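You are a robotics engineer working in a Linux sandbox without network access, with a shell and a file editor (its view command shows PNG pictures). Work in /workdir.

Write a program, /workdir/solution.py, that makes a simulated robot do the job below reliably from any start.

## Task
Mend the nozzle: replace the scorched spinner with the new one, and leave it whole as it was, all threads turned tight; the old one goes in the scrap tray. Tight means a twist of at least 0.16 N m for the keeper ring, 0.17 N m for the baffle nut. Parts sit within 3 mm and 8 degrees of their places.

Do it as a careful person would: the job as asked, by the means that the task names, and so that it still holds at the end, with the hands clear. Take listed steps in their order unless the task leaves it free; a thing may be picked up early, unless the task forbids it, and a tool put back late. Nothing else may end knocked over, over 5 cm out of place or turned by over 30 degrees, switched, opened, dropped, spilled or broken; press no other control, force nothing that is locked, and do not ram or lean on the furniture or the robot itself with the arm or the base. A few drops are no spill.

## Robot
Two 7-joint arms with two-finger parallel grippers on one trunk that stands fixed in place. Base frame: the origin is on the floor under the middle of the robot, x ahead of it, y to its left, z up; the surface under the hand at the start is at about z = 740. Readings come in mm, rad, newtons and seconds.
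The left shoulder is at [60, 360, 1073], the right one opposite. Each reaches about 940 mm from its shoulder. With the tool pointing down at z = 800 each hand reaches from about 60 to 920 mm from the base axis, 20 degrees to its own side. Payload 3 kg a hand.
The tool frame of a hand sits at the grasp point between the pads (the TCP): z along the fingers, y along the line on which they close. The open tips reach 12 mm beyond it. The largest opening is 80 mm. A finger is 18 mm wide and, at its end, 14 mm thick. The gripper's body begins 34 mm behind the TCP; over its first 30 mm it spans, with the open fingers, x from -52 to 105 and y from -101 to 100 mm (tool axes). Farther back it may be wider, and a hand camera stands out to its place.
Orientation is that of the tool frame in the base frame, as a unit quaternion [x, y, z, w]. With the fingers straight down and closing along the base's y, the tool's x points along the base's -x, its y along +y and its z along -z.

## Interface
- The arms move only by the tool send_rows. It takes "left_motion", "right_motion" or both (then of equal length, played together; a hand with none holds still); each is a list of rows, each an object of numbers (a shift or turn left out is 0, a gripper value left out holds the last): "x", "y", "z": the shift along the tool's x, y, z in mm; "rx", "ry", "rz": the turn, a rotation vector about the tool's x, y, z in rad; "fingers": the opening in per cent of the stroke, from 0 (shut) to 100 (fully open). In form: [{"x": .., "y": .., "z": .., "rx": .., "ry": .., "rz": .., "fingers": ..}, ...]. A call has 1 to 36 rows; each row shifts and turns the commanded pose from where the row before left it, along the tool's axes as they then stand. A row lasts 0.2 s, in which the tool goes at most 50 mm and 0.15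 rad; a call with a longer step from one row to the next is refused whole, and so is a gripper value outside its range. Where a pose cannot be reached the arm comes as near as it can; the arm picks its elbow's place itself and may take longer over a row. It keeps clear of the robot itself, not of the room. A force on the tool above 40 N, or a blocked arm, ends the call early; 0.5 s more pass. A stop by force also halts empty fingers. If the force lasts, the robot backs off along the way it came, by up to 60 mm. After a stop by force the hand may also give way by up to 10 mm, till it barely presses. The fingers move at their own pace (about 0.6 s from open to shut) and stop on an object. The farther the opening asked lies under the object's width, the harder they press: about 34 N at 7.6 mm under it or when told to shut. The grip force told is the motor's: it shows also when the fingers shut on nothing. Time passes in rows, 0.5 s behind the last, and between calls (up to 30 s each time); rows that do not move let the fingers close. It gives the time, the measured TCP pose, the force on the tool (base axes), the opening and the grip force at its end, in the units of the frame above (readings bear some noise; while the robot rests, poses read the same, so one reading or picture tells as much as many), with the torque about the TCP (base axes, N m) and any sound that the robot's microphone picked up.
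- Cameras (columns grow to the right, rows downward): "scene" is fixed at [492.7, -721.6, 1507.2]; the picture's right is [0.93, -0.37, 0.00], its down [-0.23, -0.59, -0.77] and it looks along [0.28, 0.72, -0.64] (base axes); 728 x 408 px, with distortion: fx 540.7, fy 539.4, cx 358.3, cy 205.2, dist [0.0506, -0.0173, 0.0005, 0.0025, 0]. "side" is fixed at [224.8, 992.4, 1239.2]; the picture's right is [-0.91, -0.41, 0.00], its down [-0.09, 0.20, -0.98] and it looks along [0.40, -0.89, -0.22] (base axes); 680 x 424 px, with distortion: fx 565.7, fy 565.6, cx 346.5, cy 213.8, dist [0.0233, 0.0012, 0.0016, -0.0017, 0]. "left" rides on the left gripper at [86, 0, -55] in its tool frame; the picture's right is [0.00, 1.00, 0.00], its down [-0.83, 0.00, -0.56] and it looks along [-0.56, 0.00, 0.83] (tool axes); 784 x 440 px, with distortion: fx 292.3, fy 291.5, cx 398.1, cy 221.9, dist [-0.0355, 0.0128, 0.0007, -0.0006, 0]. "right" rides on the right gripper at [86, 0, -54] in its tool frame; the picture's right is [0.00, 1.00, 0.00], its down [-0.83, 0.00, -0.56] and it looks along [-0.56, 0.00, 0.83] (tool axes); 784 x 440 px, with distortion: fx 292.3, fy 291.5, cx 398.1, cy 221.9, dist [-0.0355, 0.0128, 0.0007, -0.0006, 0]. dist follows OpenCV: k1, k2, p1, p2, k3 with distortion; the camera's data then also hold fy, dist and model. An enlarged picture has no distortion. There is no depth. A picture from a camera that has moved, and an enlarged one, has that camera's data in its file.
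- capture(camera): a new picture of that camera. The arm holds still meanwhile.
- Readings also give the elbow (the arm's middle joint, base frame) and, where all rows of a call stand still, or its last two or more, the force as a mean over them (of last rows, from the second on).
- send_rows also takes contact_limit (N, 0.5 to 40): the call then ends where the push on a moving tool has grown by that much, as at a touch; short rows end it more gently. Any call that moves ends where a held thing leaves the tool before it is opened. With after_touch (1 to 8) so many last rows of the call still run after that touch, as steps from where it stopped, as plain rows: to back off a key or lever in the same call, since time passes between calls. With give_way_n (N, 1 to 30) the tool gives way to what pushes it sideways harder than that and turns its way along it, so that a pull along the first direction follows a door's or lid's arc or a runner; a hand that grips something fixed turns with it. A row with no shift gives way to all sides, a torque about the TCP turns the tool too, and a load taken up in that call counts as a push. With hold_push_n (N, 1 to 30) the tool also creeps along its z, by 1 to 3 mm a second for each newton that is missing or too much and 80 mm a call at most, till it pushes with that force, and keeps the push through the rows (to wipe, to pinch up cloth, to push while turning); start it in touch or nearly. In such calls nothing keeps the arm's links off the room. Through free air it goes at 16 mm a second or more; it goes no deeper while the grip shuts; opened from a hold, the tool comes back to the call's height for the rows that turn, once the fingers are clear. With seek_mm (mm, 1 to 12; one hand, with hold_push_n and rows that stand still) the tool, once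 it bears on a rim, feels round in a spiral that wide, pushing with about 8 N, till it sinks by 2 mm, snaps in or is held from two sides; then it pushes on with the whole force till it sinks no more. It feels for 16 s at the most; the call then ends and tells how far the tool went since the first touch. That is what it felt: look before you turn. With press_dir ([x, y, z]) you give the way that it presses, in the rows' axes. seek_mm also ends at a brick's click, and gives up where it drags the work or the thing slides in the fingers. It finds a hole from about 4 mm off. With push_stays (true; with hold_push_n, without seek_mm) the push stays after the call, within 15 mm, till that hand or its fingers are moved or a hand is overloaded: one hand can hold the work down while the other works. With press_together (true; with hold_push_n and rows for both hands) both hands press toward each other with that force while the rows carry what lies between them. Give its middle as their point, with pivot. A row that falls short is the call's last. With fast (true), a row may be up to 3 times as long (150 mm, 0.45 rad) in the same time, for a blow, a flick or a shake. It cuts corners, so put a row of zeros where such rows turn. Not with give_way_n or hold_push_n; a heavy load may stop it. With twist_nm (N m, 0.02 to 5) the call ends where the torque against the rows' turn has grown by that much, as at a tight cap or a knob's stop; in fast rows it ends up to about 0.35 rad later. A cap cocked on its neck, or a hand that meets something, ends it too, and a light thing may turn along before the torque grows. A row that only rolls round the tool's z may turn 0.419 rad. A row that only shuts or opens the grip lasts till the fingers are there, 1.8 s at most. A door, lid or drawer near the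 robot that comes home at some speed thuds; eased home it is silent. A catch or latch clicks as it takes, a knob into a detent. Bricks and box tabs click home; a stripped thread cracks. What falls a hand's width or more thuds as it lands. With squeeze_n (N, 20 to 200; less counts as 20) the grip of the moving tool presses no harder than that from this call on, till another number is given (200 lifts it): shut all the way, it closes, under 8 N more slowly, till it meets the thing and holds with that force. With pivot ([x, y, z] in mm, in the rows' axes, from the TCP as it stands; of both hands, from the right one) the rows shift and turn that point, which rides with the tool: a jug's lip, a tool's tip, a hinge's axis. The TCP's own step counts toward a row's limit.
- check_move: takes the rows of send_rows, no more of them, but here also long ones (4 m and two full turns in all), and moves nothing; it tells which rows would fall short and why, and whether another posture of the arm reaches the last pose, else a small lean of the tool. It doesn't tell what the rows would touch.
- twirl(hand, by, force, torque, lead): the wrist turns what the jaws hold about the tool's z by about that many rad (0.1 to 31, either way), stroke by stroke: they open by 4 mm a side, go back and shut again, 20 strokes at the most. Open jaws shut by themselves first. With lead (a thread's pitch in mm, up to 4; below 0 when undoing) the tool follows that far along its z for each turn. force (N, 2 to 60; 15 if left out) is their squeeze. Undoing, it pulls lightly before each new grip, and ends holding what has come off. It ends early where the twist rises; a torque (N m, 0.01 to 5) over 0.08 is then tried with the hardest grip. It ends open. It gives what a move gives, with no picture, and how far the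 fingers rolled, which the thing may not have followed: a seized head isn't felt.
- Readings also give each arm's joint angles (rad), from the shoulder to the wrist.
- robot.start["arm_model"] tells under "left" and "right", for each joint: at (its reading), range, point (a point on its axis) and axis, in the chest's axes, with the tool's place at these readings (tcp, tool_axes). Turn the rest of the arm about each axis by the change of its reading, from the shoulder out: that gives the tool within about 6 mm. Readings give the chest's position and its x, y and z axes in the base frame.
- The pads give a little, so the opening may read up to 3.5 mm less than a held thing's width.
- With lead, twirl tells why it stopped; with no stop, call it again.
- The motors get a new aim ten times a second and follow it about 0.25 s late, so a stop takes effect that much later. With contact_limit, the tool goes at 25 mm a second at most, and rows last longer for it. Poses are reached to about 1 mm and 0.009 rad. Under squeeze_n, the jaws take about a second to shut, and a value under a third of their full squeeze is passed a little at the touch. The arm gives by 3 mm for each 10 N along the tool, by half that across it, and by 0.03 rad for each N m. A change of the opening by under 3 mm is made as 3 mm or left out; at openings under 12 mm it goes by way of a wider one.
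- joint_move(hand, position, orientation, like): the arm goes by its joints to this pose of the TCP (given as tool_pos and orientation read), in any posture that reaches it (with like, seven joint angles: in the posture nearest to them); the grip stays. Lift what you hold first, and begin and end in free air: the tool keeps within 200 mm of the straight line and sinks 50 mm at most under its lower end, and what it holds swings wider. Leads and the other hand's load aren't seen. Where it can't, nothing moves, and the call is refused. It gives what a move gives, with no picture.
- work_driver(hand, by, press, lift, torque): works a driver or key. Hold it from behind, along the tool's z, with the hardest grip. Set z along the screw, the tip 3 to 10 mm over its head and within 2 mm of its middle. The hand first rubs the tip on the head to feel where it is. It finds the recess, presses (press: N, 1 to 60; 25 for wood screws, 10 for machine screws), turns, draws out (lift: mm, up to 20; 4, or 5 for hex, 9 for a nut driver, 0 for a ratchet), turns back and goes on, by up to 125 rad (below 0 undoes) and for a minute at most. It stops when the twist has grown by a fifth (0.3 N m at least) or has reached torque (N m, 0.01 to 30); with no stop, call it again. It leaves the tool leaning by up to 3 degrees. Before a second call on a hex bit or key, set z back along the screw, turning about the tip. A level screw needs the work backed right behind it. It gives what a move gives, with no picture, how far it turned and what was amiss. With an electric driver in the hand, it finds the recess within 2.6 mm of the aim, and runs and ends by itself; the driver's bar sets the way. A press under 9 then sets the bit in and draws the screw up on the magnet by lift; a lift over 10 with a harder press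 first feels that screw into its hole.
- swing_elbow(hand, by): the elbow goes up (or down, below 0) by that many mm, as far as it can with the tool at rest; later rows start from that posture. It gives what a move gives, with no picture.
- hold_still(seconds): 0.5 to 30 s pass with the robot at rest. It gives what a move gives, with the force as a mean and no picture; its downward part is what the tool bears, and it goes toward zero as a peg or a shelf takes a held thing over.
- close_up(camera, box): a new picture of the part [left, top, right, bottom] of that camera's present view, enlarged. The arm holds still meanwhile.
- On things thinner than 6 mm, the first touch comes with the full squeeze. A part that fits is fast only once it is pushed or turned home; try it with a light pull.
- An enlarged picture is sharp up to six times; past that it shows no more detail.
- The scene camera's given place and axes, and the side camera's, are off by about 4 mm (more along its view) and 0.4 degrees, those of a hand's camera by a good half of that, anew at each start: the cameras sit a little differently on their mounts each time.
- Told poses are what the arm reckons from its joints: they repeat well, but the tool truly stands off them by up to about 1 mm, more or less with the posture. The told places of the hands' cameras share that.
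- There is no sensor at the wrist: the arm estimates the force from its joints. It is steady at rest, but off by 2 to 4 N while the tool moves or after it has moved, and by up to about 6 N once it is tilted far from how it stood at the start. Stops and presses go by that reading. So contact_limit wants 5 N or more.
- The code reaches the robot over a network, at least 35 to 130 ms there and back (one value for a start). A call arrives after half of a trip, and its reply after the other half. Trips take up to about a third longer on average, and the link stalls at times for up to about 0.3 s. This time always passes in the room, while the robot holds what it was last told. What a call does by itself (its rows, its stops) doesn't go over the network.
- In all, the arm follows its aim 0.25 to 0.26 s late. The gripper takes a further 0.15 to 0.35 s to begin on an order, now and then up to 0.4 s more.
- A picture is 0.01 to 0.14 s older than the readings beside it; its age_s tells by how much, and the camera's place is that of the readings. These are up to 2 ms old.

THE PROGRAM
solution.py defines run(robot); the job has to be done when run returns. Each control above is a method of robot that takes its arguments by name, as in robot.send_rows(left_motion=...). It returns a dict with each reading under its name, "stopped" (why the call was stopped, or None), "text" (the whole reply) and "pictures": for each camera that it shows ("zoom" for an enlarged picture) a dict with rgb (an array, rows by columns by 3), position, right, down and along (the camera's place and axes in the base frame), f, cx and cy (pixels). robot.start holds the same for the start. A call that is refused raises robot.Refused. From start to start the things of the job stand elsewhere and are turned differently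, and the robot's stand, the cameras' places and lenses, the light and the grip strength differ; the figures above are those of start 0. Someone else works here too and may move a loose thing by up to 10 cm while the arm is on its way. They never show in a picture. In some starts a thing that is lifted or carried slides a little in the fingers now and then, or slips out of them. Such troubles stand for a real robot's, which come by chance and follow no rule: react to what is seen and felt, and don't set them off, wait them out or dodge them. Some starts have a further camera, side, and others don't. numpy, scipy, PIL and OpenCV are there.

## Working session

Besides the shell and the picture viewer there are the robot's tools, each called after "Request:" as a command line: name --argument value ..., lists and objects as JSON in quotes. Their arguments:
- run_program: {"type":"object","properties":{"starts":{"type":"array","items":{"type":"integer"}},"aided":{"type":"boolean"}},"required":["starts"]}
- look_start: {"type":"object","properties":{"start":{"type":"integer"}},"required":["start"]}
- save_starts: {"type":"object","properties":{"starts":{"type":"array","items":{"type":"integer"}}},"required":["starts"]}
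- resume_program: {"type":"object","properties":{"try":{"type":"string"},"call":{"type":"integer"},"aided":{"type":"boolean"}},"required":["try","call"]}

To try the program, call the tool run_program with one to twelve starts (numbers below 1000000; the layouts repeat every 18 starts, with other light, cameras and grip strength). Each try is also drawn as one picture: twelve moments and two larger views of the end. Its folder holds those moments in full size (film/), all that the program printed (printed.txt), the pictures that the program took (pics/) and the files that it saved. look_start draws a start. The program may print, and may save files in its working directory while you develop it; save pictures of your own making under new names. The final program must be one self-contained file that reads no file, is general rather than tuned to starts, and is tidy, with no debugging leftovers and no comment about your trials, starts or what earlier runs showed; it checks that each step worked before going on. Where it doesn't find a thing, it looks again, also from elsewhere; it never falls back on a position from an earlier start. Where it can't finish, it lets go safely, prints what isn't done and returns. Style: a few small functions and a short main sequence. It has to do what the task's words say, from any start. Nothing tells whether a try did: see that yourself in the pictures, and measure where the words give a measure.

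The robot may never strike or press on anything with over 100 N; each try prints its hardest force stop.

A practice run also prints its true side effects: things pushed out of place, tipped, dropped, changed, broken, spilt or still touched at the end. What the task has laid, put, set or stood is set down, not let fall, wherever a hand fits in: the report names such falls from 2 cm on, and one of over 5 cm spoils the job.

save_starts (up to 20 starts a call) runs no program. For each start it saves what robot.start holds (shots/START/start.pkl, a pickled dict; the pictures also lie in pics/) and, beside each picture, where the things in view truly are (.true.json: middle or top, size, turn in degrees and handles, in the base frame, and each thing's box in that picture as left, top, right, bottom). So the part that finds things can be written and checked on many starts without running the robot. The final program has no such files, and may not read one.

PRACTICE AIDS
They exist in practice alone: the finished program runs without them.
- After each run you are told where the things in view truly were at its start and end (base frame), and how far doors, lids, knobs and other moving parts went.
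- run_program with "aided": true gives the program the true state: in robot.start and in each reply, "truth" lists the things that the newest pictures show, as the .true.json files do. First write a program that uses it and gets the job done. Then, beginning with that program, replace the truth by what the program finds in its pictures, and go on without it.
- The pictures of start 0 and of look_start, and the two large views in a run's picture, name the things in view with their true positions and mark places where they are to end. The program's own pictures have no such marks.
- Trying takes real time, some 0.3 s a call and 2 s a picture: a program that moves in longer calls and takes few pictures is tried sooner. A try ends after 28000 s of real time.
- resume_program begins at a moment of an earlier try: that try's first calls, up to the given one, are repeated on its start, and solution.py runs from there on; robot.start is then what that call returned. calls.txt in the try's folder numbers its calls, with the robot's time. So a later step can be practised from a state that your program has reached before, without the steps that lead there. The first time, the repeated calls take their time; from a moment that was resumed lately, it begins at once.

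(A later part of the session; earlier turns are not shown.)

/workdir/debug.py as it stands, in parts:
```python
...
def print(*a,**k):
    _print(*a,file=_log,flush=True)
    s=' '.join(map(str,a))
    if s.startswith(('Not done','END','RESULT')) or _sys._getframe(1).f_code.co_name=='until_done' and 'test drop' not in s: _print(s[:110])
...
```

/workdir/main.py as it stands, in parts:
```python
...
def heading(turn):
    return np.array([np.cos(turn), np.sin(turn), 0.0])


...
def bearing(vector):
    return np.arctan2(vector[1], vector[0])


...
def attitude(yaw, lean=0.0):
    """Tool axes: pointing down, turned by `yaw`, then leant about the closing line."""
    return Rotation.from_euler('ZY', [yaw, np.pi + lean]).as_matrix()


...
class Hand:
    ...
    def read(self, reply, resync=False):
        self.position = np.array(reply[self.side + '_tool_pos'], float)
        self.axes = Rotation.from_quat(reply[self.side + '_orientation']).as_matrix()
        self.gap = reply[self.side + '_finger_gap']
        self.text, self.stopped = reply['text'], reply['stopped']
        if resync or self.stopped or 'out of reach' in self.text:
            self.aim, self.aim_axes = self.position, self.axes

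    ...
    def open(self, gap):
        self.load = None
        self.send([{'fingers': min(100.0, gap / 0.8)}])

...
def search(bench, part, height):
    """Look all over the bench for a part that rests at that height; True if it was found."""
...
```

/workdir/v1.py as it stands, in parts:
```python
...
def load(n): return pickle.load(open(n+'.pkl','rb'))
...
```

Request:
run_program --starts '[12,13,14,15,16,17,2,8]' --aided true

```text
start 12: the program ran to its end; ended at 1877 s after 761 calls; force stops 0; side effects: none; picture: runs/029_start12/film.png
truly, at the start (base frame, mm): spinner middle [517.0, 83.0, 748.0], turned 5.0 degrees; baffle disc middle [660.0, -40.0, 909.0], turned -20.0 degrees; keeper ring middle [660.0, -40.0, 897.0], turned -20.0 degrees; baffle nut middle [660.0, -40.0, 919.0], turned -20.0 degrees; rubber bumper middle [660.0, -40.0, 883.0], turned -20.0 degrees; scrap top [728.0, 221.0, 744.0], turned -76.0 degrees; scrap tray middle [728.0, 221.0, 755.0], turned -76.0 degrees
truly, at the end (base frame, mm): spinner middle [660.0, -40.0, 888.0], turned -37.0 degrees; baffle disc middle [660.0, -40.0, 909.0], turned 122.0 degrees; keeper ring middle [660.0, -40.0, 897.0], turned 76.0 degrees; baffle nut middle [660.0, -40.0, 919.0], turned -9.0 degrees; rubber bumper middle [660.0, -40.0, 883.0], turned -32.0 degrees; scorched spinner middle [729.0, 221.0, 752.0], turned 39.0 degrees; scrap top [728.0, 221.0, 744.0], turned -76.0 degrees
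RESULT off le nut r45 -> [-86.  59.   6.] 180 #85
RESULT off e disc r35 -> [  54. -123.    4.] 0 #120
RESULT off r ring r10 -> [  0.   0. 162.] 0 #155
RESULT off pinner r45 -> [-175.   25.    8.] 0 #218
scorched spinner: no pose of the hand has room there
RESULT on r ring r12 -> [  3.  -2. 164.] 25 #321
baffle nut: the fingers met something
baffle nut: the fingers met something
RESULT on le nut r35 -> [-196.   41.    6.] 180 #604
baffle nut: the hand met something
baffle nut: it slipped out of the fingers
END

start 13: the program ran to its end; ended at 863 s after 476 calls; force stops 0; side effects: none; picture: runs/029_start13/film.png
truly, at the start (base frame, mm): spinner middle [571.0, 131.0, 748.0], turned 45.0 degrees; baffle disc middle [660.0, -90.0, 909.0], turned -20.0 degrees; keeper ring middle [660.0, -90.0, 897.0], turned -20.0 degrees; baffle nut middle [660.0, -90.0, 919.0], turned -20.0 degrees; rubber bumper middle [660.0, -90.0, 883.0], turned -20.0 degrees; scrap top [718.0, 156.0, 744.0], turned -110.0 degrees; scrap tray middle [718.0, 156.0, 755.0], turned -110.0 degrees
truly, at the end (base frame, mm): spinner middle [571.0, 131.0, 748.0], turned 45.0 degrees; baffle disc middle [679.0, -172.0, 744.0], turned -11.0 degrees; keeper ring middle [654.0, -280.0, 748.0], turned 142.0 degrees; baffle nut middle [508.0, -205.0, 746.0], turned -178.0 degrees; rubber bumper middle [433.0, -47.0, 767.0], turned 21.0 degrees; scorched spinner middle [661.0, -83.0, 903.0], turned 5.0 degrees; scrap top [718.0, 156.0, 744.0], turned -110.0 degrees
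RESULT off bumper r8 -> [ -0.  -0. 144.] 0 #57
RESULT off e disc r45 -> [69. 48.  4.] 0 #163
RESULT off pinner r8 -> [ -7.  -2. 163.] 41 #212
scorched spinner: it is nowhere to be seen
scorched spinner: it is nowhere to be seen
scorched spinner: it is nowhere to be seen
scorched spinner: the arm does not reach there
scorched spinner: the arm does not reach there
RESULT FAILED scrap scorched spinner
END

start 14: the program ran to its end; ended at 303 s after 104 calls; force stops 0; side effects: none; picture: runs/029_start14/film.png
truly, at the start (base frame, mm): spinner middle [626.0, 7.0, 748.0], turned -69.0 degrees; baffle disc middle [710.0, -90.0, 909.0], turned -20.0 degrees; keeper ring middle [710.0, -90.0, 897.0], turned -20.0 degrees; baffle nut middle [710.0, -90.0, 919.0], turned -20.0 degrees; rubber bumper middle [710.0, -90.0, 883.0], turned -20.0 degrees; scrap top [762.0, 192.0, 744.0], turned -58.0 degrees; scrap tray middle [762.0, 192.0, 755.0], turned -58.0 degrees
truly, at the end (base frame, mm): spinner middle [626.0, 7.0, 748.0], turned -69.0 degrees; baffle disc middle [710.0, -90.0, 909.0], turned -20.0 degrees; keeper ring middle [710.0, -90.0, 897.0], turned -20.0 degrees; baffle nut middle [815.0, -81.0, 746.0], turned -58.0 degrees; rubber bumper middle [520.0, -82.0, 767.0], turned 14.0 degrees; scorched spinner middle [710.0, -90.0, 888.0], turned -20.0 degrees; scrap top [762.0, 192.0, 744.0], turned -58.0 degrees
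RESULT off le nut r45 -> [-40.  98.   6.] 0 #85
baffle nut: no pose of the hand has room there
baffle nut: no pose of the hand has room there
baffle nut: no pose of the hand has room there
baffle nut: no pose of the hand has room there
baffle nut: no pose of the hand has room there
RESULT FAILED take_off baffle nut
END

start 15: the program crashed; ended at 922 s after 1662 calls; force stops 0; side effects: fn nut is still touched; picture: runs/029_start15/film.png
truly, at the start (base frame, mm): spinner middle [451.0, -130.0, 748.0], turned 122.0 degrees; baffle disc middle [660.0, -190.0, 909.0], turned -20.0 degrees; keeper ring middle [660.0, -190.0, 897.0], turned -20.0 degrees; baffle nut middle [660.0, -190.0, 919.0], turned -20.0 degrees; rubber bumper middle [660.0, -190.0, 883.0], turned -20.0 degrees; scrap top [739.0, 68.0, 744.0], turned -70.0 degrees
truly, at the end (base frame, mm): spinner middle [660.0, -189.0, 888.0], turned 73.0 degrees; baffle disc middle [660.0, -190.0, 909.0], turned -87.0 degrees; keeper ring middle [660.0, -190.0, 897.0], turned -8.0 degrees; baffle nut middle [755.0, -127.0, 916.0], turned -175.0 degrees; rubber bumper middle [590.0, -366.0, 767.0], turned -13.0 degrees; scorched spinner middle [741.0, 72.0, 752.0], turned 33.0 degrees; scrap top [740.0, 69.0, 744.0], turned -70.0 degrees; leaflet middle [897.0, -306.0, 873.0], turned -105.0 degrees; scrap tray middle [740.0, 69.0, 755.0], turned -70.0 degrees
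RESULT off bumper r8 -> [  1.   0. 144.] 0 #57
RESULT off le nut r3 -> [-89.  46.   6.] 180 #132
RESULT off e disc r35 -> [ 190. -145.    4.] 180 #163
RESULT off r ring r10 -> [  1.  -3. 164.] 24 #193
RESULT on pinner r4 -> [ -0.  -0. 148.] 0 #281
baffle nut: no pose of the hand has room there
baffle nut: no pose of the hand has room there
baffle nut: no pose of the hand has room there
baffle nut: no pose of the hand has room there
baffle nut: no pose of the hand has room there
baffle nut: no pose of the hand has room there
baffle nut: no pose of the hand has room there
baffle nut: no pose of the hand has room there
baffle nut: no pose of the hand has room there
baffle nut: no pose of the hand has room there
baffle nut: no pose of the hand has room there
baffle nut: no pose of the hand has room there
baffle nut: no pose of the hand has room there
baffle nut: no pose of the hand has room there
baffle nut: no pose of the hand has room there
baffle nut: no pose of the hand has room there
RESULT FAILED put_on baffle nut
Traceback (most recent call last):
  File "solution.py", line 1063, in run
    withdraw(b,None); print('END')
    ~~~~~~~~^^^^^^^^
  File "solution.py", line 936, in withdraw
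    rest(bench, hand)
    ~~~~^^^^^^^^^^^^^
  File "solution.py", line 498, in rest
    travel(bench, hand, place, 0.0)
    ~~~~~~^^^^^^^^^^^^^^^^^^^^^^^^^
  File "solution.py", line 487, in travel
    rise_clear(bench, hand)
    ~~~~~~~~~~^^^^^^^^^^^^^
  File "solution.py", line 478, in rise_clear
    hand.go(way_up(bench, hand, hand.aim, hand.yaw(), hand.lean())[1:], step=20)
    ~~~~~~~^^^^^^^^^^^^^^^^^^^^^^^^^^^^^^^^^^^^^^^^^^^^^^^^^^^^^^^^^^^^^^^^^^^^^
  File "solution.py", line 373, in go
    if self.follow(stops, **options):
       ~~~~~~~~~~~^^^^^^^^^^^^^^^^^^
  File "solution.py", line 361, in follow
    self.send([row for row, _, _ in path[i:i + 36]], **options)
    ~~~~~~~~~^^^^^^^^^^^^^^^^^^^^^^^^^^^^^^^^^^^^^^^^^^^^^^^^^^
  File "solution.py", line 354, in send
    raise Mishap('the arm does not reach there')
<run_path>.Mishap: the arm does not reach there

start 16: the program ran to its end; ended at 633 s after 299 calls; force stops 0; side effects: none; picture: runs/029_start16/film.png
truly, at the start (base frame, mm): spinner middle [629.0, -176.0, 748.0], turned -114.0 degrees; baffle disc middle [710.0, -90.0, 909.0], turned -20.0 degrees; keeper ring middle [710.0, -90.0, 897.0], turned -20.0 degrees; baffle nut middle [710.0, -90.0, 919.0], turned -20.0 degrees; rubber bumper middle [710.0, -90.0, 883.0], turned -20.0 degrees; scrap top [719.0, 81.0, 744.0], turned 103.0 degrees; scrap tray middle [719.0, 81.0, 755.0], turned 103.0 degrees
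truly, at the end (base frame, mm): spinner middle [629.0, -176.0, 748.0], turned -114.0 degrees; baffle disc middle [704.0, -23.0, 744.0], turned 140.0 degrees; keeper ring middle [691.0, -278.0, 748.0], turned 135.0 degrees; baffle nut middle [685.0, 109.0, 750.0], turned 175.0 degrees; rubber bumper middle [523.0, -62.0, 767.0], turned -22.0 degrees; scorched spinner middle [715.0, -95.0, 903.0], turned -10.0 degrees; scrap top [716.0, 92.0, 744.0], turned 99.0 degrees
RESULT off bumper r12 -> [ 14.  -7. 183.] 33 #57
RESULT off le nut r45 -> [-171.  -95.   10.] 180 #130
RESULT off e disc r8 -> [-61. -31.   4.] 180 #156
RESULT off pinner r4 -> [  2.   6. 163.] 38 #215
scorched spinner: it is nowhere to be seen
scorched spinner: no pose of the hand has room there
scorched spinner: no pose of the hand has room there
scorched spinner: no pose of the hand has room there
scorched spinner: no pose of the hand has room there
RESULT FAILED scrap scorched spinner
END

start 17: the program ran to its end; ended at 576 s after 204 calls; force stops 0; side effects: none; picture: runs/029_start17/film.png
truly, at the start (base frame, mm): spinner middle [697.0, 81.0, 748.0], turned -50.0 degrees; baffle disc middle [760.0, -40.0, 909.0], turned -20.0 degrees; keeper ring middle [760.0, -40.0, 897.0], turned -20.0 degrees; baffle nut middle [760.0, -40.0, 919.0], turned -20.0 degrees; rubber bumper middle [760.0, -40.0, 883.0], turned -20.0 degrees; scrap top [804.0, 218.0, 744.0], turned -56.0 degrees; scrap tray middle [804.0, 218.0, 755.0], turned -56.0 degrees
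truly, at the end (base frame, mm): spinner middle [697.0, 81.0, 748.0], turned -50.0 degrees; baffle disc middle [570.0, -40.0, 744.0], turned 15.0 degrees; keeper ring middle [921.0, 169.0, 759.0], turned -99.0 degrees; baffle nut middle [743.0, -136.0, 746.0], turned 111.0 degrees; rubber bumper middle [645.0, -193.0, 767.0], turned -24.0 degrees; scorched spinner middle [760.0, -40.0, 888.0], turned -20.0 degrees; scrap top [804.0, 218.0, 744.0], turned -56.0 degrees
RESULT off bumper r5 -> [ -6.   6. 173.] 19 #56
RESULT off le nut r45 -> [95. 20.  6.] 0 #125
RESULT off r ring r45 -> [-201.   83.   19.] 90 #179
keeper ring: the arm does not reach there
keeper ring: the arm does not reach there
keeper ring: the arm does not reach there
keeper ring: the arm does not reach there
keeper ring: the arm does not reach there
RESULT FAILED take_off keeper ring
END

start 2: the program ran to its end; ended at 400 s after 261 calls; force stops 0; side effects: none; picture: runs/029_start2/film.png
truly, at the start (base frame, mm): spinner middle [653.0, -28.0, 748.0], turned -59.0 degrees; baffle disc middle [660.0, -140.0, 909.0], turned -20.0 degrees; keeper ring middle [660.0, -140.0, 897.0], turned -20.0 degrees; baffle nut middle [660.0, -140.0, 919.0], turned -20.0 degrees; rubber bumper middle [660.0, -140.0, 883.0], turned -20.0 degrees; scrap top [788.0, 103.0, 744.0], turned -65.0 degrees; scrap tray middle [788.0, 103.0, 755.0], turned -65.0 degrees
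truly, at the end (base frame, mm): spinner middle [653.0, -28.0, 748.0], turned -59.0 degrees; baffle disc middle [532.0, -306.0, 758.0], turned 65.0 degrees; keeper ring middle [660.0, -140.0, 897.0], turned -20.0 degrees; baffle nut middle [888.0, -151.0, 754.0], turned 170.0 degrees; rubber bumper middle [572.0, -308.0, 767.0], turned -11.0 degrees; scorched spinner middle [660.0, -140.0, 888.0], turned -20.0 degrees; scrap top [788.0, 103.0, 744.0], turned -65.0 degrees
RESULT off le nut r45 -> [-75. 216.  14.] 60 #85
RESULT off e disc r8 -> [202. -56.  18.] 90 #122
baffle disc: it is nowhere to be seen
baffle disc: no pose of the hand has room there
baffle disc: no pose of the hand has room there
baffle disc: no pose of the hand has room there
baffle disc: no pose of the hand has room there
RESULT FAILED take_off baffle disc
END

start 8: the program ran to its end; ended at 1081 s after 551 calls; force stops 0; side effects: none; picture: runs/029_start8/film.png
truly, at the start (base frame, mm): spinner middle [473.0, 128.0, 748.0], turned 109.0 degrees; baffle disc middle [660.0, 10.0, 909.0], turned -20.0 degrees; keeper ring middle [660.0, 10.0, 897.0], turned -20.0 degrees; baffle nut middle [660.0, 10.0, 919.0], turned -20.0 degrees; rubber bumper middle [660.0, 10.0, 883.0], turned -20.0 degrees; scrap top [717.0, 167.0, 744.0], turned -170.0 degrees
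truly, at the end (base frame, mm): spinner middle [659.0, 10.0, 888.0], turned 57.0 degrees; baffle disc middle [820.0, 14.0, 744.0], turned 175.0 degrees; keeper ring middle [660.0, 10.0, 897.0], turned -36.0 degrees; baffle nut middle [521.0, -31.0, 746.0], turned 50.0 degrees; rubber bumper middle [559.0, -150.0, 767.0], turned 8.0 degrees; scorched spinner middle [723.0, 167.0, 752.0], turned -54.0 degrees; scrap top [717.0, 167.0, 744.0], turned -170.0 degrees
RESULT off bumper r8 -> [ -1.   0. 144.] 0 #56
RESULT off le nut r45 -> [  94. -110.    6.] 180 #129
RESULT off e disc r8 -> [-68. 145.   4.] 180 #156
RESULT off r ring r14 -> [190. -98.   8.] 0 #188
scorched spinner: it slipped out of the fingers
RESULT on r ring r14 -> [ 30. -77.  19.] 90 #335
baffle disc: the fingers met something
baffle disc: the fingers met something
baffle disc: the fingers met something
baffle disc: the fingers met something
baffle disc: the fingers met something
baffle disc: the fingers met something
RESULT FAILED put_on baffle disc
END
```

```bash
cd /workdir && python3 - <<'E'
import pickle,glob,json,numpy as np
for d in sorted(glob.glob('runs/028_start*'),key=lambda s:int(s.split('start')[1])):
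    r=pickle.load(open(d+'/drop_ref.pkl','rb')); L=None
    for f in glob.glob(d+'/drop_*.pkl'):
        for v in pickle.load(open(f,'rb'))['views']: L=L or v['truth'].get('leaflet')
    print(d[-7:],r['foot'].round(),L and {k:L[k] for k in L if k in('centre','size','yaw','tilt','foot_top_z')})
for f in glob.glob('shots/*/pics/*.true.json'):
    d=json.load(open(f)); T=d.get('things',d) if isinstance(d,dict) else d
    for t in T:
        if t['name']=='leaflet' and 'scene' in f: print(f[6:9],t['centre'],t['size'],t['yaw'],t['tilt'])
E
python3 - <<'E'
from PIL import Image
import glob
ims=[]
for s in (8,2,14,15):
    f=sorted(glob.glob('/workdir/runs/029_start%d/film/*'%s)); print(f[-3:])
E
```

```text
_start0 [ 760. -190.  740.] {'centre': [1074.0, -185.0, 873.0], 'size': [420.0, 193.0, 265.0], 'yaw': -94.0, 'tilt': 0, 'foot_top_z': [740.0, 1005.0]}
_start1 [660. -40. 740.] {'centre': [907.0, -61.0, 873.0], 'size': [420.0, 193.0, 265.0], 'yaw': -70.0, 'tilt': 0, 'foot_top_z': [740.0, 1005.0]}
_start2 [ 660. -140.  740.] {'centre': [983.0, -208.0, 873.0], 'size': [420.0, 193.0, 265.0], 'yaw': -93.0, 'tilt': 0, 'foot_top_z': [740.0, 1005.0]}
_start3 [ 760. -140.  741.] {'centre': [1043.0, -161.0, 873.0], 'size': [420.0, 193.0, 265.0], 'yaw': -90.0, 'tilt': 0, 'foot_top_z': [740.0, 1005.0]}
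_start4 [ 660. -140.  740.] {'centre': [952.0, -112.0, 873.0], 'size': [420.0, 193.0, 265.0], 'yaw': -92.0, 'tilt': 0, 'foot_top_z': [740.0, 1005.0]}
_start5 [ 710. -140.  740.] {'centre': [974.0, -177.0, 873.0], 'size': [420.0, 193.0, 265.0], 'yaw': -103.0, 'tilt': 0, 'foot_top_z': [740.0, 1005.0]}
_start6 [760. -90. 740.] {'centre': [996.0, -128.0, 873.0], 'size': [420.0, 193.0, 265.0], 'yaw': -91.0, 'tilt': 0, 'foot_top_z': [740.0, 1005.0]}
_start7 [760. -90. 740.] {'centre': [955.0, 26.0, 873.0], 'size': [420.0, 193.0, 265.0], 'yaw': -78.0, 'tilt': 0, 'foot_top_z': [740.0, 1005.0]}
_start8 [659.  10. 740.] {'centre': [964.0, -101.0, 873.0], 'size': [420.0, 193.0, 265.0], 'yaw': -81.0, 'tilt': 0, 'foot_top_z': [740.0, 1005.0]}
_start9 [ 660. -190.  740.] {'centre': [888.0, -278.0, 873.0], 'size': [420.0, 193.0, 265.0], 'yaw': -102.0, 'tilt': 0, 'foot_top_z': [740.0, 1005.0]}
start10 [ 660. -140.  740.] {'centre': [887.0, -131.0, 873.0], 'size': [420.0, 193.0, 265.0], 'yaw': -90.0, 'tilt': 0, 'foot_top_z': [740.0, 1005.0]}
start11 [761. -90. 742.] {'centre': [1032.0, -99.0, 873.0], 'size': [420.0, 193.0, 265.0], 'yaw': -78.0, 'tilt': 0, 'foot_top_z': [740.0, 1005.0]}
['/workdir/runs/029_start8/film/09_706s.png', '/workdir/runs/029_start8/film/10_922s.png', '/workdir/runs/029_start8/film/11_1081s.png']
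['/workdir/runs/029_start2/film/09_328s.png', '/workdir/runs/029_start2/film/10_368s.png', '/workdir/runs/029_start2/film/11_400s.png']
['/workdir/runs/029_start14/film/09_169s.png', '/workdir/runs/029_start14/film/10_279s.png', '/workdir/runs/029_start14/film/11_303s.png']
['/workdir/runs/029_start15/film/09_603s.png', '/workdir/runs/029_start15/film/10_766s.png', '/workdir/runs/029_start15/film/11_922s.png']
```

View /workdir/runs/029_start8/film.png

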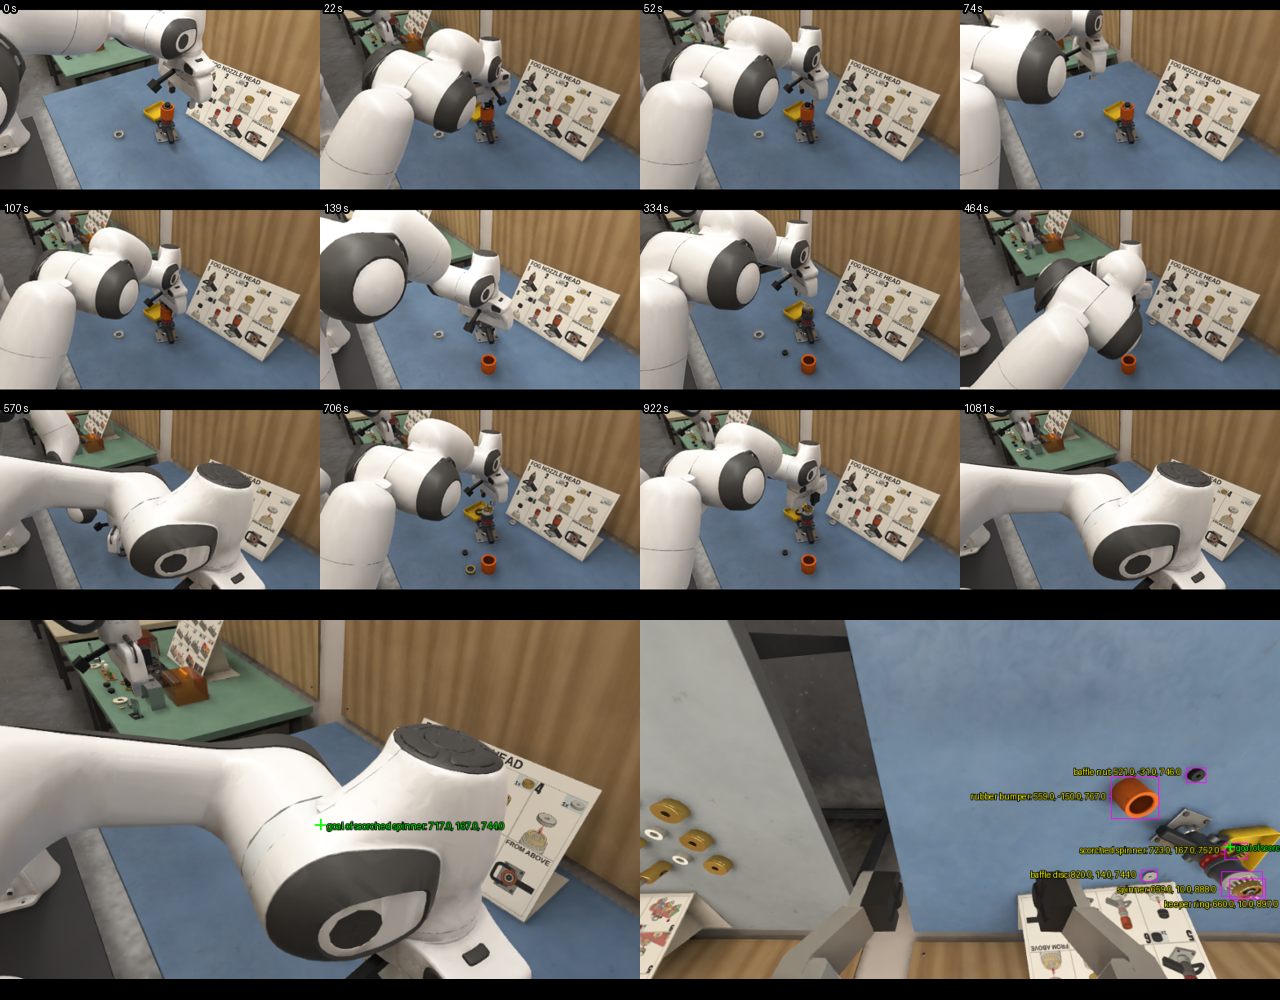

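```bash
cd /workdir && L() { grep -vE "^      (alt|check)|COLOUR" runs/029_start$1/log.txt | sed -e 's/send_ //; s/np.float64//g; s/  */ /g' | cut -c1-${3:-210}; }; echo S8; L 8 | grep -A14 "^put_on baffle disc" | head -22; echo S13; L 13 | grep -A40 "RESULT off pinner" | grep -E "FIT|look_round|spinner:" | head -14;  echo S16;  L 16 | grep -A60 "RESULT off pinner" | grep -E "FIT|look_round|spinner:" | head -12
```

```text
S8
put_on baffle disc #395
 #396 969s right=15 [400.3, -470.5, 1089.5] yaw 0.00 lean -0.00 F [-1.9, -0.2, -0.5] gap 57.1 
 choose baffle disc #396
 plan (array([820.55, 14.7 , 755.35]), (-0.750000000000002), -0.2)
 #398 974s left_=16 [810.5, 22.8, 952.2] yaw -0.75 lean -0.20 F [2.9, -1.5, 0.5] gap 58.7 
 #399 981s left_=30 conta=10 [810.7, 22.2, 809.1] yaw -0.75 lean -0.20 F [3.0, 0.3, 1.2] gap 58.7 
 FIT53 inspect baffle disc [821.85 13.35 739.8 ] score 0.87 d_guess [-0.15 0. 0. ] err [ 1.85 -0.65 -0.2 ] tilt 180 yaw 175.0
 grasp baffle disc #401
 choose baffle disc #401
 plan (array([820.4 , 14.7 , 755.35]), (-0.750000000000002), -0.2)
 #403 982s left_=1 [810.8, 22.2, 808.1] yaw -0.75 lean -0.20 F [2.7, 0.6, 0.0] gap 49.8 
 #404 985s left_=14 conta=8 [820.1, 16.1, 783.4] yaw -0.75 lean -0.22 F [-1.0, 0.5, 1.0] gap 49.8 >> the left forearm leant on something, up to 31 N / stops so far: 1 / stopped in row 11 (left hand): the arm wa
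baffle disc: the fingers met something
 empty_hands #404
 #405 986s left_=1 [820.4, 16.0, 783.5] yaw -0.75 lean -0.22 F [0.0, -0.7, -1.5] gap 55.8 >> the left forearm leant on something, up to 5 N / stops so far: 1
--
put_on baffle disc #406
 choose baffle disc #406
 plan (array([818.76, 11.86, 756.16]), (0.44999999999999774), -0.35)
 #408 991s left_=10 [799.9, 2.9, 951.5] yaw 0.45 lean -0.35 F [1.8, -1.2, 0.5] gap 55.8 >> stops so far: 1
 #409 998s left_=30 conta=10 [802.0, 3.9, 807.1] yaw 0.45 lean -0.35 F [1.5, -1.7, -0.7] gap 55.8 >> stops so far: 1
 FIT54 inspect baffle disc [821.6 14.75 739.8 ] score 0.81 d_guess [-0.25 1.4 0. ] err [ 1.6 0.75 -0.2 ] tilt 180 yaw 175.0
S13
scorched spinner: test drop
 FIT36 search scorched spinner [727.3 56.4 740.4] score 0.31 d_guess [-2.7 -7.6 0. ] err [ 66.3 139.4 -154.6] tilt 41 yaw 5.0
 look_round scorched spinner #224
 FIT37 look_round scorched spinner [660.1 -85.1 882.9] score 0.39 d_guess [0. 0. 0.] err [-0.9 -2.1 -0.86] tilt 41 yaw 5.0
 FIT38 inspect scorched spinner [660.1 -89.85 882.2 ] score 0.32 d_guess [ 0. 0.25 -6.4 ] err [ -0.9 -6.85 -12.8 ] tilt 41 yaw 5.0
 FIT39 search scorched spinner [734.4 66.15 740.4 ] score 0.34 d_guess [2.4 2.15 0. ] err [ 73.4 149.15 -154.6 ] tilt 41 yaw 5.0
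 look_round scorched spinner #247
 FIT40 look_round scorched spinner [659.95 -84.95 883.3 ] score 0.37 d_guess [-0.15 0.15 0.4 ] err [-1.05 -1.95 -0.46] tilt 41 yaw 5.0
 FIT41 inspect scorched spinner [659.7 -89.95 882.85] score 0.31 d_guess [-0.4 0.15 -5.75] err [ -1.3 -6.95 -12.15] tilt 41 yaw 5.0
 FIT42 search scorched spinner [721.95 52.15 740.4 ] score 0.33 d_guess [ -8.05 -11.85 0. ] err [ 60.95 135.15 -154.6 ] tilt 41 yaw 5.0
 look_round scorched spinner #270
S16
scorched spinner: test drop
 FIT45 search scorched spinner [684. 150.4 740. ] score 0.23 d_guess [-12. 2.4 0. ] err [ -31. 245.4 -155. ] tilt 38 yaw -10.0
 FIT46 search scorched spinner [755.8 161.3 740. ] score 0.10 d_guess [13.8 3.3 0. ] err [ 40.8 256.3 -155. ] tilt 38 yaw -10.0
 FIT47 search scorched spinner [705.15 41. 740. ] score 0.17 d_guess [-12.85 13. 0. ] err [ -9.85 136. -155. ] tilt 38 yaw -10.0
 FIT48 search scorched spinner [694.8 133.55 740. ] score 0.22 d_guess [-13.2 -10.45 0. ] err [ -20.2 228.55 -155. ] tilt 38 yaw -10.0
 FIT49 search scorched spinner [761.15 148.6 740. ] score 0.18 d_guess [ 7.15 -5.4 0. ] err [ 46.15 243.6 -155. ] tilt 38 yaw -10.0
 FIT50 search scorched spinner [704. 32. 740.] score 0.25 d_guess [-14. 2. 0.] err [ -11. 127. -155.] tilt 38 yaw -10.0
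 FIT51 search scorched spinner [695.45 28.8 740. ] score 0.27 d_guess [-4.55 0.8 0. ] err [ -19.55 123.8 -155. ] tilt 38 yaw -10.0
 FIT52 search scorched spinner [680.15 161.75 740. ] score 0.24 d_guess [-7.85 11.75 0. ] err [ -34.85 256.75 -155. ] tilt 38 yaw -10.0
 FIT53 search scorched spinner [728.6 170.95 740. ] score 0.22 d_guess [-1.4 -1.05 0. ] err [ 13.6 265.95 -155. ] tilt 38 yaw -10.0
 FIT54 search scorched spinner [685.6 151.8 740. ] score 0.19 d_guess [-2.4 3.8 0. ] err [ -29.4 246.8 -155. ] tilt 38 yaw -10.0
 FIT55 search scorched spinner [730.8 160.2 740. ] score 0.13 d_guess [-3.2 2.2 0. ] err [ 15.8 255.2 -155. ] tilt 38 yaw -10.0
```

```bash
cd /workdir && grep -lE "leant|forearm|upper arm" runs/*/printed.txt runs/*/log.txt; grep -hE "leant|met something|blocked" runs/029_start{8,12,15,16,17}/log.txt | sed -e 's/send_ //; s/  */ /g; s/stops so far: [0-9]* . //' | cut -c1-260 | grep -v "^baffle"; python3 - <<'E'
import pickle,numpy as np
np.set_printoptions(suppress=True,precision=2,linewidth=200)
s=pickle.load(open('shots/0/start.pkl','rb')); m=s['arm_model']['right']
print(type(m), m.keys() if isinstance(m,dict) else '')
for k,v in m.items():
    if k=='joints':
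        for j in v: print({a:np.round(b,2).tolist() for a,b in j.items()})
    else: print(k,np.round(v,2).tolist())
E
```

```text
runs/029_start12/log.txt
runs/029_start8/log.txt
 #404 985s left_=14 conta=8 [820.1, 16.1, 783.4] yaw -0.75 lean -0.22 F [-1.0, 0.5, 1.0] gap 49.8 >> the left forearm leant on something, up to 31 N / stopped in row 11 (left hand): the arm was blocked (forearm on something outside); the commanded pose is now 
 #405 986s left_=1 [820.4, 16.0, 783.5] yaw -0.75 lean -0.22 F [0.0, -0.7, -1.5] gap 55.8 >> the left forearm leant on something, up to 5 N / stops so far: 1
 #414 1001s left_=14 conta=8 [806.5, 2.1, 801.4] yaw 0.45 lean -0.35 F [0.2, 0.0, -0.3] gap 49.8 >> the left forearm leant on something, up to 21 N / stopped in row 5 (left hand): the arm was blocked (forearm on something outside); the commanded pose is now th
 #415 1002s left_=1 [805.6, 2.6, 801.5] yaw 0.45 lean -0.35 F [0.3, -1.2, -1.2] gap 55.8 >> the left forearm leant on something, up to 7 N / stops so far: 2
 #445 1020s left_=14 conta=8 [820.8, 17.6, 781.6] yaw -0.75 lean -0.21 F [-0.3, 0.1, -1.2] gap 49.8 >> the left forearm leant on something, up to 28 N / stopped in row 11 (left hand): the arm was blocked; the commanded pose is now the measured one
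 #446 1021s left_=1 [821.4, 17.5, 782.0] yaw -0.74 lean -0.21 F [0.1, 0.1, -0.9] gap 55.8 >> the left forearm leant on something, up to 7 N / stops so far: 3
 #447 1023s left_=9 [816.2, 22.5, 950.3] yaw -0.75 lean -0.21 F [0.2, -0.5, -0.5] gap 55.8 >> the left forearm leant on something, up to 8 N / stops so far: 3
 #475 1037s left_=14 conta=8 [806.8, 2.1, 801.9] yaw 0.45 lean -0.35 F [1.0, -1.1, 1.0] gap 49.8 >> the left forearm leant on something, up to 27 N / stopped in row 6 (left hand): the arm was blocked (forearm on something outside); the commanded pose is now th
 #476 1038s left_=1 [807.0, 2.1, 802.2] yaw 0.45 lean -0.35 F [0.7, -0.1, -0.8] gap 55.8 >> the left forearm leant on something, up to 9 N / stops so far: 4
 #477 1041s left_=8 [803.1, 0.8, 950.3] yaw 0.45 lean -0.35 F [1.4, -1.1, -1.9] gap 55.8 >> the left forearm leant on something, up to 6 N / stops so far: 4
 #512 1056s left_=14 conta=8 [820.3, 16.8, 780.8] yaw -0.75 lean -0.21 F [-0.6, -1.2, -1.1] gap 49.8 >> the left forearm leant on something, up to 28 N / stopped in row 11 (left hand): the arm was blocked (forearm on something outside); the commanded pose is n
 #513 1057s left_=1 [820.8, 16.7, 781.1] yaw -0.75 lean -0.21 F [0.8, -0.4, -1.2] gap 55.8 >> the left forearm leant on something, up to 7 N / stops so far: 5
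 #514 1060s left_=9 [815.5, 22.3, 949.7] yaw -0.75 lean -0.21 F [1.5, -2.0, -1.0] gap 55.8 >> the left forearm leant on something, up to 9 N / stops so far: 5
 #548 1074s left_=14 conta=8 [807.5, 1.8, 801.8] yaw 0.45 lean -0.36 F [-1.8, -0.3, -0.2] gap 49.8 >> the left forearm leant on something, up to 40 N / hardest press of base, trunk or arm so far: 33 N / stopped in row 6 (left hand): the arm was blocked (forear
 #549 1075s left_=1 [807.2, 2.0, 802.1] yaw 0.45 lean -0.36 F [0.5, -1.5, -0.4] gap 55.8 >> the left forearm leant on something, up to 11 N / hardest press of base, trunk or arm so far: 33 N / stops so far: 6
 #550 1077s left_=8 [803.6, 1.2, 950.1] yaw 0.45 lean -0.35 F [1.7, -1.2, 0.3] gap 55.8 >> the left forearm leant on something, up to 10 N / hardest press of base, trunk or arm so far: 33 N / stops so far: 6
 #453 1086s right=14 conta=8 [745.5, 21.2, 760.6] yaw 1.20 lean 0.00 F [-2.7, -1.0, 0.8] gap 40.3 >> the right wrist leant on something, up to 10 N / stopped in row 14 (right hand): the arm was blocked; the commanded pose is now the measured one
 #463 1104s right=14 conta=8 [748.0, 22.2, 761.8] yaw 0.00 lean -0.01 F [-1.9, -1.1, 0.8] gap 40.3 >> the right wrist leant on something, up to 26 N / stops so far: 1
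 #464 1105s right=1 squee=200 [747.5, 21.4, 761.4] yaw -0.00 lean -0.01 F [1.4, -0.1, 11.5] gap 23.2 >> the right wrist leant on something, up to 25 N / stops so far: 1
<class 'dict'> dict_keys(['at', 'range', 'point', 'axis', 'slides', 'tcp', 'tool_axes'])
at [0.04, -0.36, 0.08, 2.13, 0.03, 1.37, 0.1]
range [[-2.86, 2.86], [-1.73, 1.73], [-2.86, 2.86], [0.1, 3.04], [-2.86, 2.86], [-0.58, 3.12], [-3.65, 2.08]]
point [[60.0, -360.0, 0.0], [60.0, -360.0, 0.0], [-51.7, -363.9, 295.6], [24.9, -354.9, 324.7], [415.4, -313.1, 329.3], [415.4, -313.1, 329.3], [503.0, -304.2, 222.3]]
axis [[0.0, 0.0, 1.0], [-0.04, 1.0, 0.0], [-0.35, -0.01, 0.94], [-0.11, 0.99, -0.03], [0.98, 0.1, -0.2], [-0.1, 0.99, -0.0], [0.0, -0.0, -1.0]]Traceback (most recent call last):
  File "<stdin>", line 8, in <module>
    return _wrapfunc(a, 'round', decimals=decimals, out=out)
    return _wrapit(obj, method, *args, **kwds)
    result = getattr(arr, method)(*args, **kwds)
numpy._core._exceptions._UFuncOutputCastingError: Cannot cast ufunc 'multiply' output from dtype('float64') to dtype('bool') with casting rule 'same_kind'
```

```bash
cd /workdir && L() { grep -vE "^      (alt)|COLOUR" runs/029_start$1/log.txt | sed -e 's/send_ //; s/np.float64//g; s/  */ /g' | cut -c1-${3:-230}; }; echo S15; L 15 | grep -A32 "^put_on baffle nut" | head -30; echo S17; L 17 | grep -B9 -m1 "does not reach"; echo S14;  L 14 | grep -B5 -m1 "no pose"; echo S2;  L 2 | grep -A90 "RESULT off e disc" | grep FIT | head -8
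```

```text
S15
put_on baffle nut #363
 choose baffle nut #363
 check: right hand would fall short: row 17, 18, 20 (row 17: the arm is stretched; short by 10.0 mm and 0.244 rad; another posture of the 
 check: right hand would fall short: row 14, 15, 16, 17 (row 14: the arm is stretched; short by 7.0 mm and 0.14 rad; another posture of th
 check: right hand would fall short: row 16, 17, 18, 19 (row 16: the arm is stretched; short by 11.0 mm and 0.297 rad; another posture of 
 check: right hand would fall short: row 14 (row 14: the arm is stretched; short by 4.0 mm and 0.07 rad; another posture of the arm reache
 plan (array([ 739.93, -123.59, 756.66]), (2.849999999999998), -0.35)
 #369 845s right=21 [736.7, -122.9, 951.5] yaw 2.85 lean -0.00 F [0.1, 0.6, -1.8] gap 45.9 
 FIT64 inspect baffle nut [ 737.3 -122.8 740.3] score 0.85 d_guess [0. 0. 0.] err [1.3 1.2 0.3] tilt 180 yaw -175.0
 grasp baffle nut #371
 choose baffle nut #371
 check: right hand would fall short: row 7, 8 (row 7: the arm is stretched; short by 4.0 mm and 0.105 rad; another posture of the arm reac
 check: right hand would fall short: row 5, 6, 7, 8 (row 5: the arm is stretched; short by 3.0 mm and 0.052 rad; another posture of the ar
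 check: right hand would fall short: row 7, 8, 9, 10 (row 7: the arm is stretched; short by 6.0 mm and 0.122 rad; another posture of the a
 plan (array([ 739.87, -123.19, 756.66]), (2.9999999999999973), -0.35)
 #376 847s right=1 [736.7, -122.7, 951.7] yaw 2.85 lean -0.00 F [-0.4, 0.7, -2.3] gap 39.9 
 #377 849s right=4 [758.0, -125.6, 951.8] yaw 2.99 lean -0.33 F [0.1, 0.0, -1.0] gap 39.9 
 #378 855s right=30 conta=10 [760.1, -125.3, 808.0] yaw 2.99 lean -0.33 F [0.6, 1.0, 2.4] gap 39.9 
 #379 859s right=14 conta=8 [739.7, -122.5, 756.7] yaw 3.00 lean -0.34 F [0.3, 0.4, 0.6] gap 39.9 
 #380 861s right=1 squee=200 [739.5, -123.4, 757.2] yaw 3.00 lean -0.35 F [-0.2, 0.8, 2.7] gap 23.4 
 lift baffle nut #380
 #381 862s right=3 [746.3, -124.1, 775.1] yaw 3.00 lean -0.35 F [-0.2, 0.9, 0.5] gap 23.4 
 park #381
 choose baffle nut #381
 check: right hand would fall short: row 4 (row 4: the arm is stretched; short by 50.0 mm and 0.0 rad; another posture of the arm reaches 
 check: right hand would fall short: row 4 (row 4: the arm is stretched; short by 37.0 mm and 0.0 rad; another posture of the arm reaches 
 check: right hand would fall short: row 4 (row 4: the arm is stretched; short by 50.0 mm and 0.0 rad; another posture of the arm reaches 
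 check: right hand would fall short: row 4 (row 4: the arm is stretched; short by 37.0 mm and 0.0 rad; another posture of the arm reaches 
 check: right hand would fall short: row 4 (row 4: the arm is stretched; short by 37.0 mm and 0.0 rad; another posture of the arm reaches 
 check: right hand would fall short: row 4 (row 4: the arm is stretched; short by 37.0 mm and 0.0 rad; another posture of the arm reaches 
S17
 #183 556s right=6 [520.2, 89.5, 1079.5] yaw -0.00 lean 0.15 F [-1.8, 0.7, -0.7] gap 80.0 
 FIT26 search keeper ring [ 949.75 -117.75 740.2 ] score 0.60 d_guess [-0.25 0.25 0. ] err [ 28.75 -286.75 -11.3 ] tilt 90 yaw -99.0
 FIT27 search keeper ring [945.05 172.15 740.2 ] score 0.23 d_guess [-4.95 2.15 0. ] err [ 24.05 3.15 -11.3 ] tilt 90 yaw -99.0
 FIT28 search keeper ring [915.85 165. 740.2 ] score 0.31 d_guess [ 3.85 -3. 0. ] err [ -5.15 -4. -11.3 ] tilt 90 yaw -99.0
 #188 560s right=15 [401.6, -470.4, 1089.2] yaw 0.01 lean 0.00 F [-0.1, 1.9, 1.9] gap 80.0 
 choose keeper ring #188
 check: left hand would fall short: row 16 (row 16: the arm is stretched; short by 13.0 mm and 0.0 rad; no clear posture reaches the last 
 plan (array([916.16, 168.21, 765.32]), (-3.3000000000000007), 0.7)
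 #191 566s left_=24 [845.1, 212.0, 971.1] yaw -2.82 lean 0.00 F [-0.7, -1.2, 0.0] gap 80.0 >> left hand out of reach, approached as far as the arm can: row 21 (row 21: the arm is stretched; short by 13.0 mm and 0.07 rad)
keeper ring: the arm does not reach there
S14
 FIT14 search baffle nut [817. -82.6 740.2] score 0.97 d_guess [ 3. -0.6 0. ] err [ 2. -1.6 0.2] tilt 0 yaw -58.0
 FIT15 search baffle nut [ 926.25 -116.4 740.2 ] score 0.34 d_guess [12.25 7.6 0. ] err [111.25 -35.4 0.2 ] tilt 0 yaw -58.0
 FIT16 search baffle nut [ 946.85 -354.1 740.2 ] score 0.30 d_guess [ -3.15 -10.1 0. ] err [ 131.85 -273.1 0.2 ] tilt 0 yaw -58.0
 choose baffle nut #98
 check: right hand would fall short: row 12, 13, 14 (row 12: the arm is stretched; short by 12.0 mm and 0.0 rad; no clear posture reaches 
baffle nut: no pose of the hand has room there
S2
 FIT23 search baffle disc [942.75 -46.75 740. ] score 0.35 d_guess [ 0.75 -0.75 0. ] err [410.75 259.25 -14. ] tilt 90 yaw 65.0
 FIT24 search baffle disc [ 612.7 -153.95 740. ] score 0.28 d_guess [0.7 0.05 0. ] err [ 80.7 152.05 -14. ] tilt 90 yaw 65.0
 FIT25 search baffle disc [835.7 143.35 740. ] score 0.18 d_guess [3.7 5.35 0. ] err [303.7 449.35 -14. ] tilt 90 yaw 65.0
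 FIT26 search baffle disc [849. 97.6 740. ] score 0.14 d_guess [11. 11.6 0. ] err [317. 403.6 -14. ] tilt 90 yaw 65.0
 FIT27 search baffle disc [956.65 185.6 740. ] score 0.14 d_guess [ 6.65 -6.4 0. ] err [424.65 491.6 -14. ] tilt 90 yaw 65.0
 FIT28 search baffle disc [ 792.15 -282.8 740. ] score 0.29 d_guess [-1.85 -4.8 0. ] err [260.15 23.2 -14. ] tilt 90 yaw 65.0
 FIT29 search baffle disc [946. -63.15 740. ] score 0.38 d_guess [ 0. -1.15 0. ] err [414. 242.85 -14. ] tilt 90 yaw 65.0
 FIT30 search baffle disc [ 688. -178.6 740. ] score 0.32 d_guess [2. 1.4 0. ] err [156. 127.4 -14. ] tilt 90 yaw 65.0
```

```bash
cd /workdir && cat > t18.py <<'E'
import re,glob,numpy as np, main as M
np.set_printoptions(suppress=True,precision=0,linewidth=200)
rows=[]
for f in glob.glob('runs/0[12]*/printed.txt')+glob.glob('runs/0[23]*/log.txt'):
    s=open(f).read(); m=re.search(r'NOZZLE \[\s*([-\d.]+)\s+([-\d.]+)\s+([-\d.]+)',s)
    if not m: continue
    top=np.array([float(x) for x in m.groups()])+183*M.UP
    for m in re.finditer(r'#(\d+) \d+s send_ (left|right)\S* .*?\[([-\d.]+), ([-\d.]+), ([-\d.]+)\] yaw ([-\d.]+) lean ([-\d.]+)(.*)',s):
        p=np.array([float(x) for x in m.groups()[2:5]]); 
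        if p[2]>830: continue
        z=M.attitude(float(m[6]),float(m[7]))[:,2]; sh=np.array([60,360 if m[2]=='left' else -360,1073.])
        F=p-207*z; h=M.heading(M.bearing(sh-F)); d=h*np.cos(.3)+M.UP*np.sin(.3); u=d-(d@z)*z; u/=np.linalg.norm(u); W=F+88*u
        r=top-W; a,b,c=r@h,r@np.cross(h,M.UP),r[2]
        if -70<a<200 and abs(b)<150 and c>-75: rows.append((round(b),round(a),round(c),m[2],f[5:17],m[1],'LEANT' if 'leant' in m[8] else ''))
seen=set()
for r in sorted(rows):
    k=(r[0]//6,r[1]//10,r[2]//4,r[3],r[6])
    if k not in seen: seen.add(k); print(*r)
E
python3 t18.py
```

```text
-141 -29 -64 right 021_start4/p 165 
-141 -29 -58 right 021_start4/p 168 
-141 -29 -38 right 021_start4/p 166 
-139 -48 -63 right 027_start111 183 
-139 -46 -59 right 027_start111 186 
-139 -46 -39 right 027_start111 184 
-139 22 -44 right 027_start106 141 
-138 -36 -59 right 027_start110 174 
-138 -36 -54 right 027_start110 177 
-138 19 -73 right 027_start106 143 
-138 19 -61 right 027_start106 140 
-138 21 -44 right 027_start106 142 
-134 -36 -35 right 027_start110 175 
-115 -9 -59 right 027_start108 145 
-115 -9 -54 right 027_start108 149 
-115 -5 -40 right 027_start108 146 
-115 -3 -25 right 027_start108 147 
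-113 8 -68 right 021_start5/p 154 
-112 7 -63 right 021_start5/p 157 
-108 5 -43 right 021_start5/p 156 
-84 9 -73 left 029_start8/l 429 
-84 10 -73 left 029_start8/l 493 
-82 8 -72 left 029_start8/l 166 
-81 18 -44 left 029_start8/l 445 LEANT
-81 19 -45 left 029_start8/l 446 LEANT
-33 62 -38 right 018_start4/p 220 
-33 64 -64 right 018_start4/p 219 
-32 64 -58 right 018_start4/p 222 
-26 21 -69 right 029_start12/ 253 
-26 21 -68 right 029_start12/ 226 
-20 5 -59 left 029_start8/l 415 LEANT
-19 0 -66 left 029_start8/l 547 
-12 16 -64 right 029_start12/ 445 
-12 16 -45 right 029_start12/ 453 LEANT
-12 16 -45 right 029_start12/ 454 
-11 15 -57 right 029_start12/ 465 
-11 74 -55 right 029_start15/ 379 
-8 82 -74 right 029_start15/ 381 
69 43 -49 right 029_start2/l 97 
```

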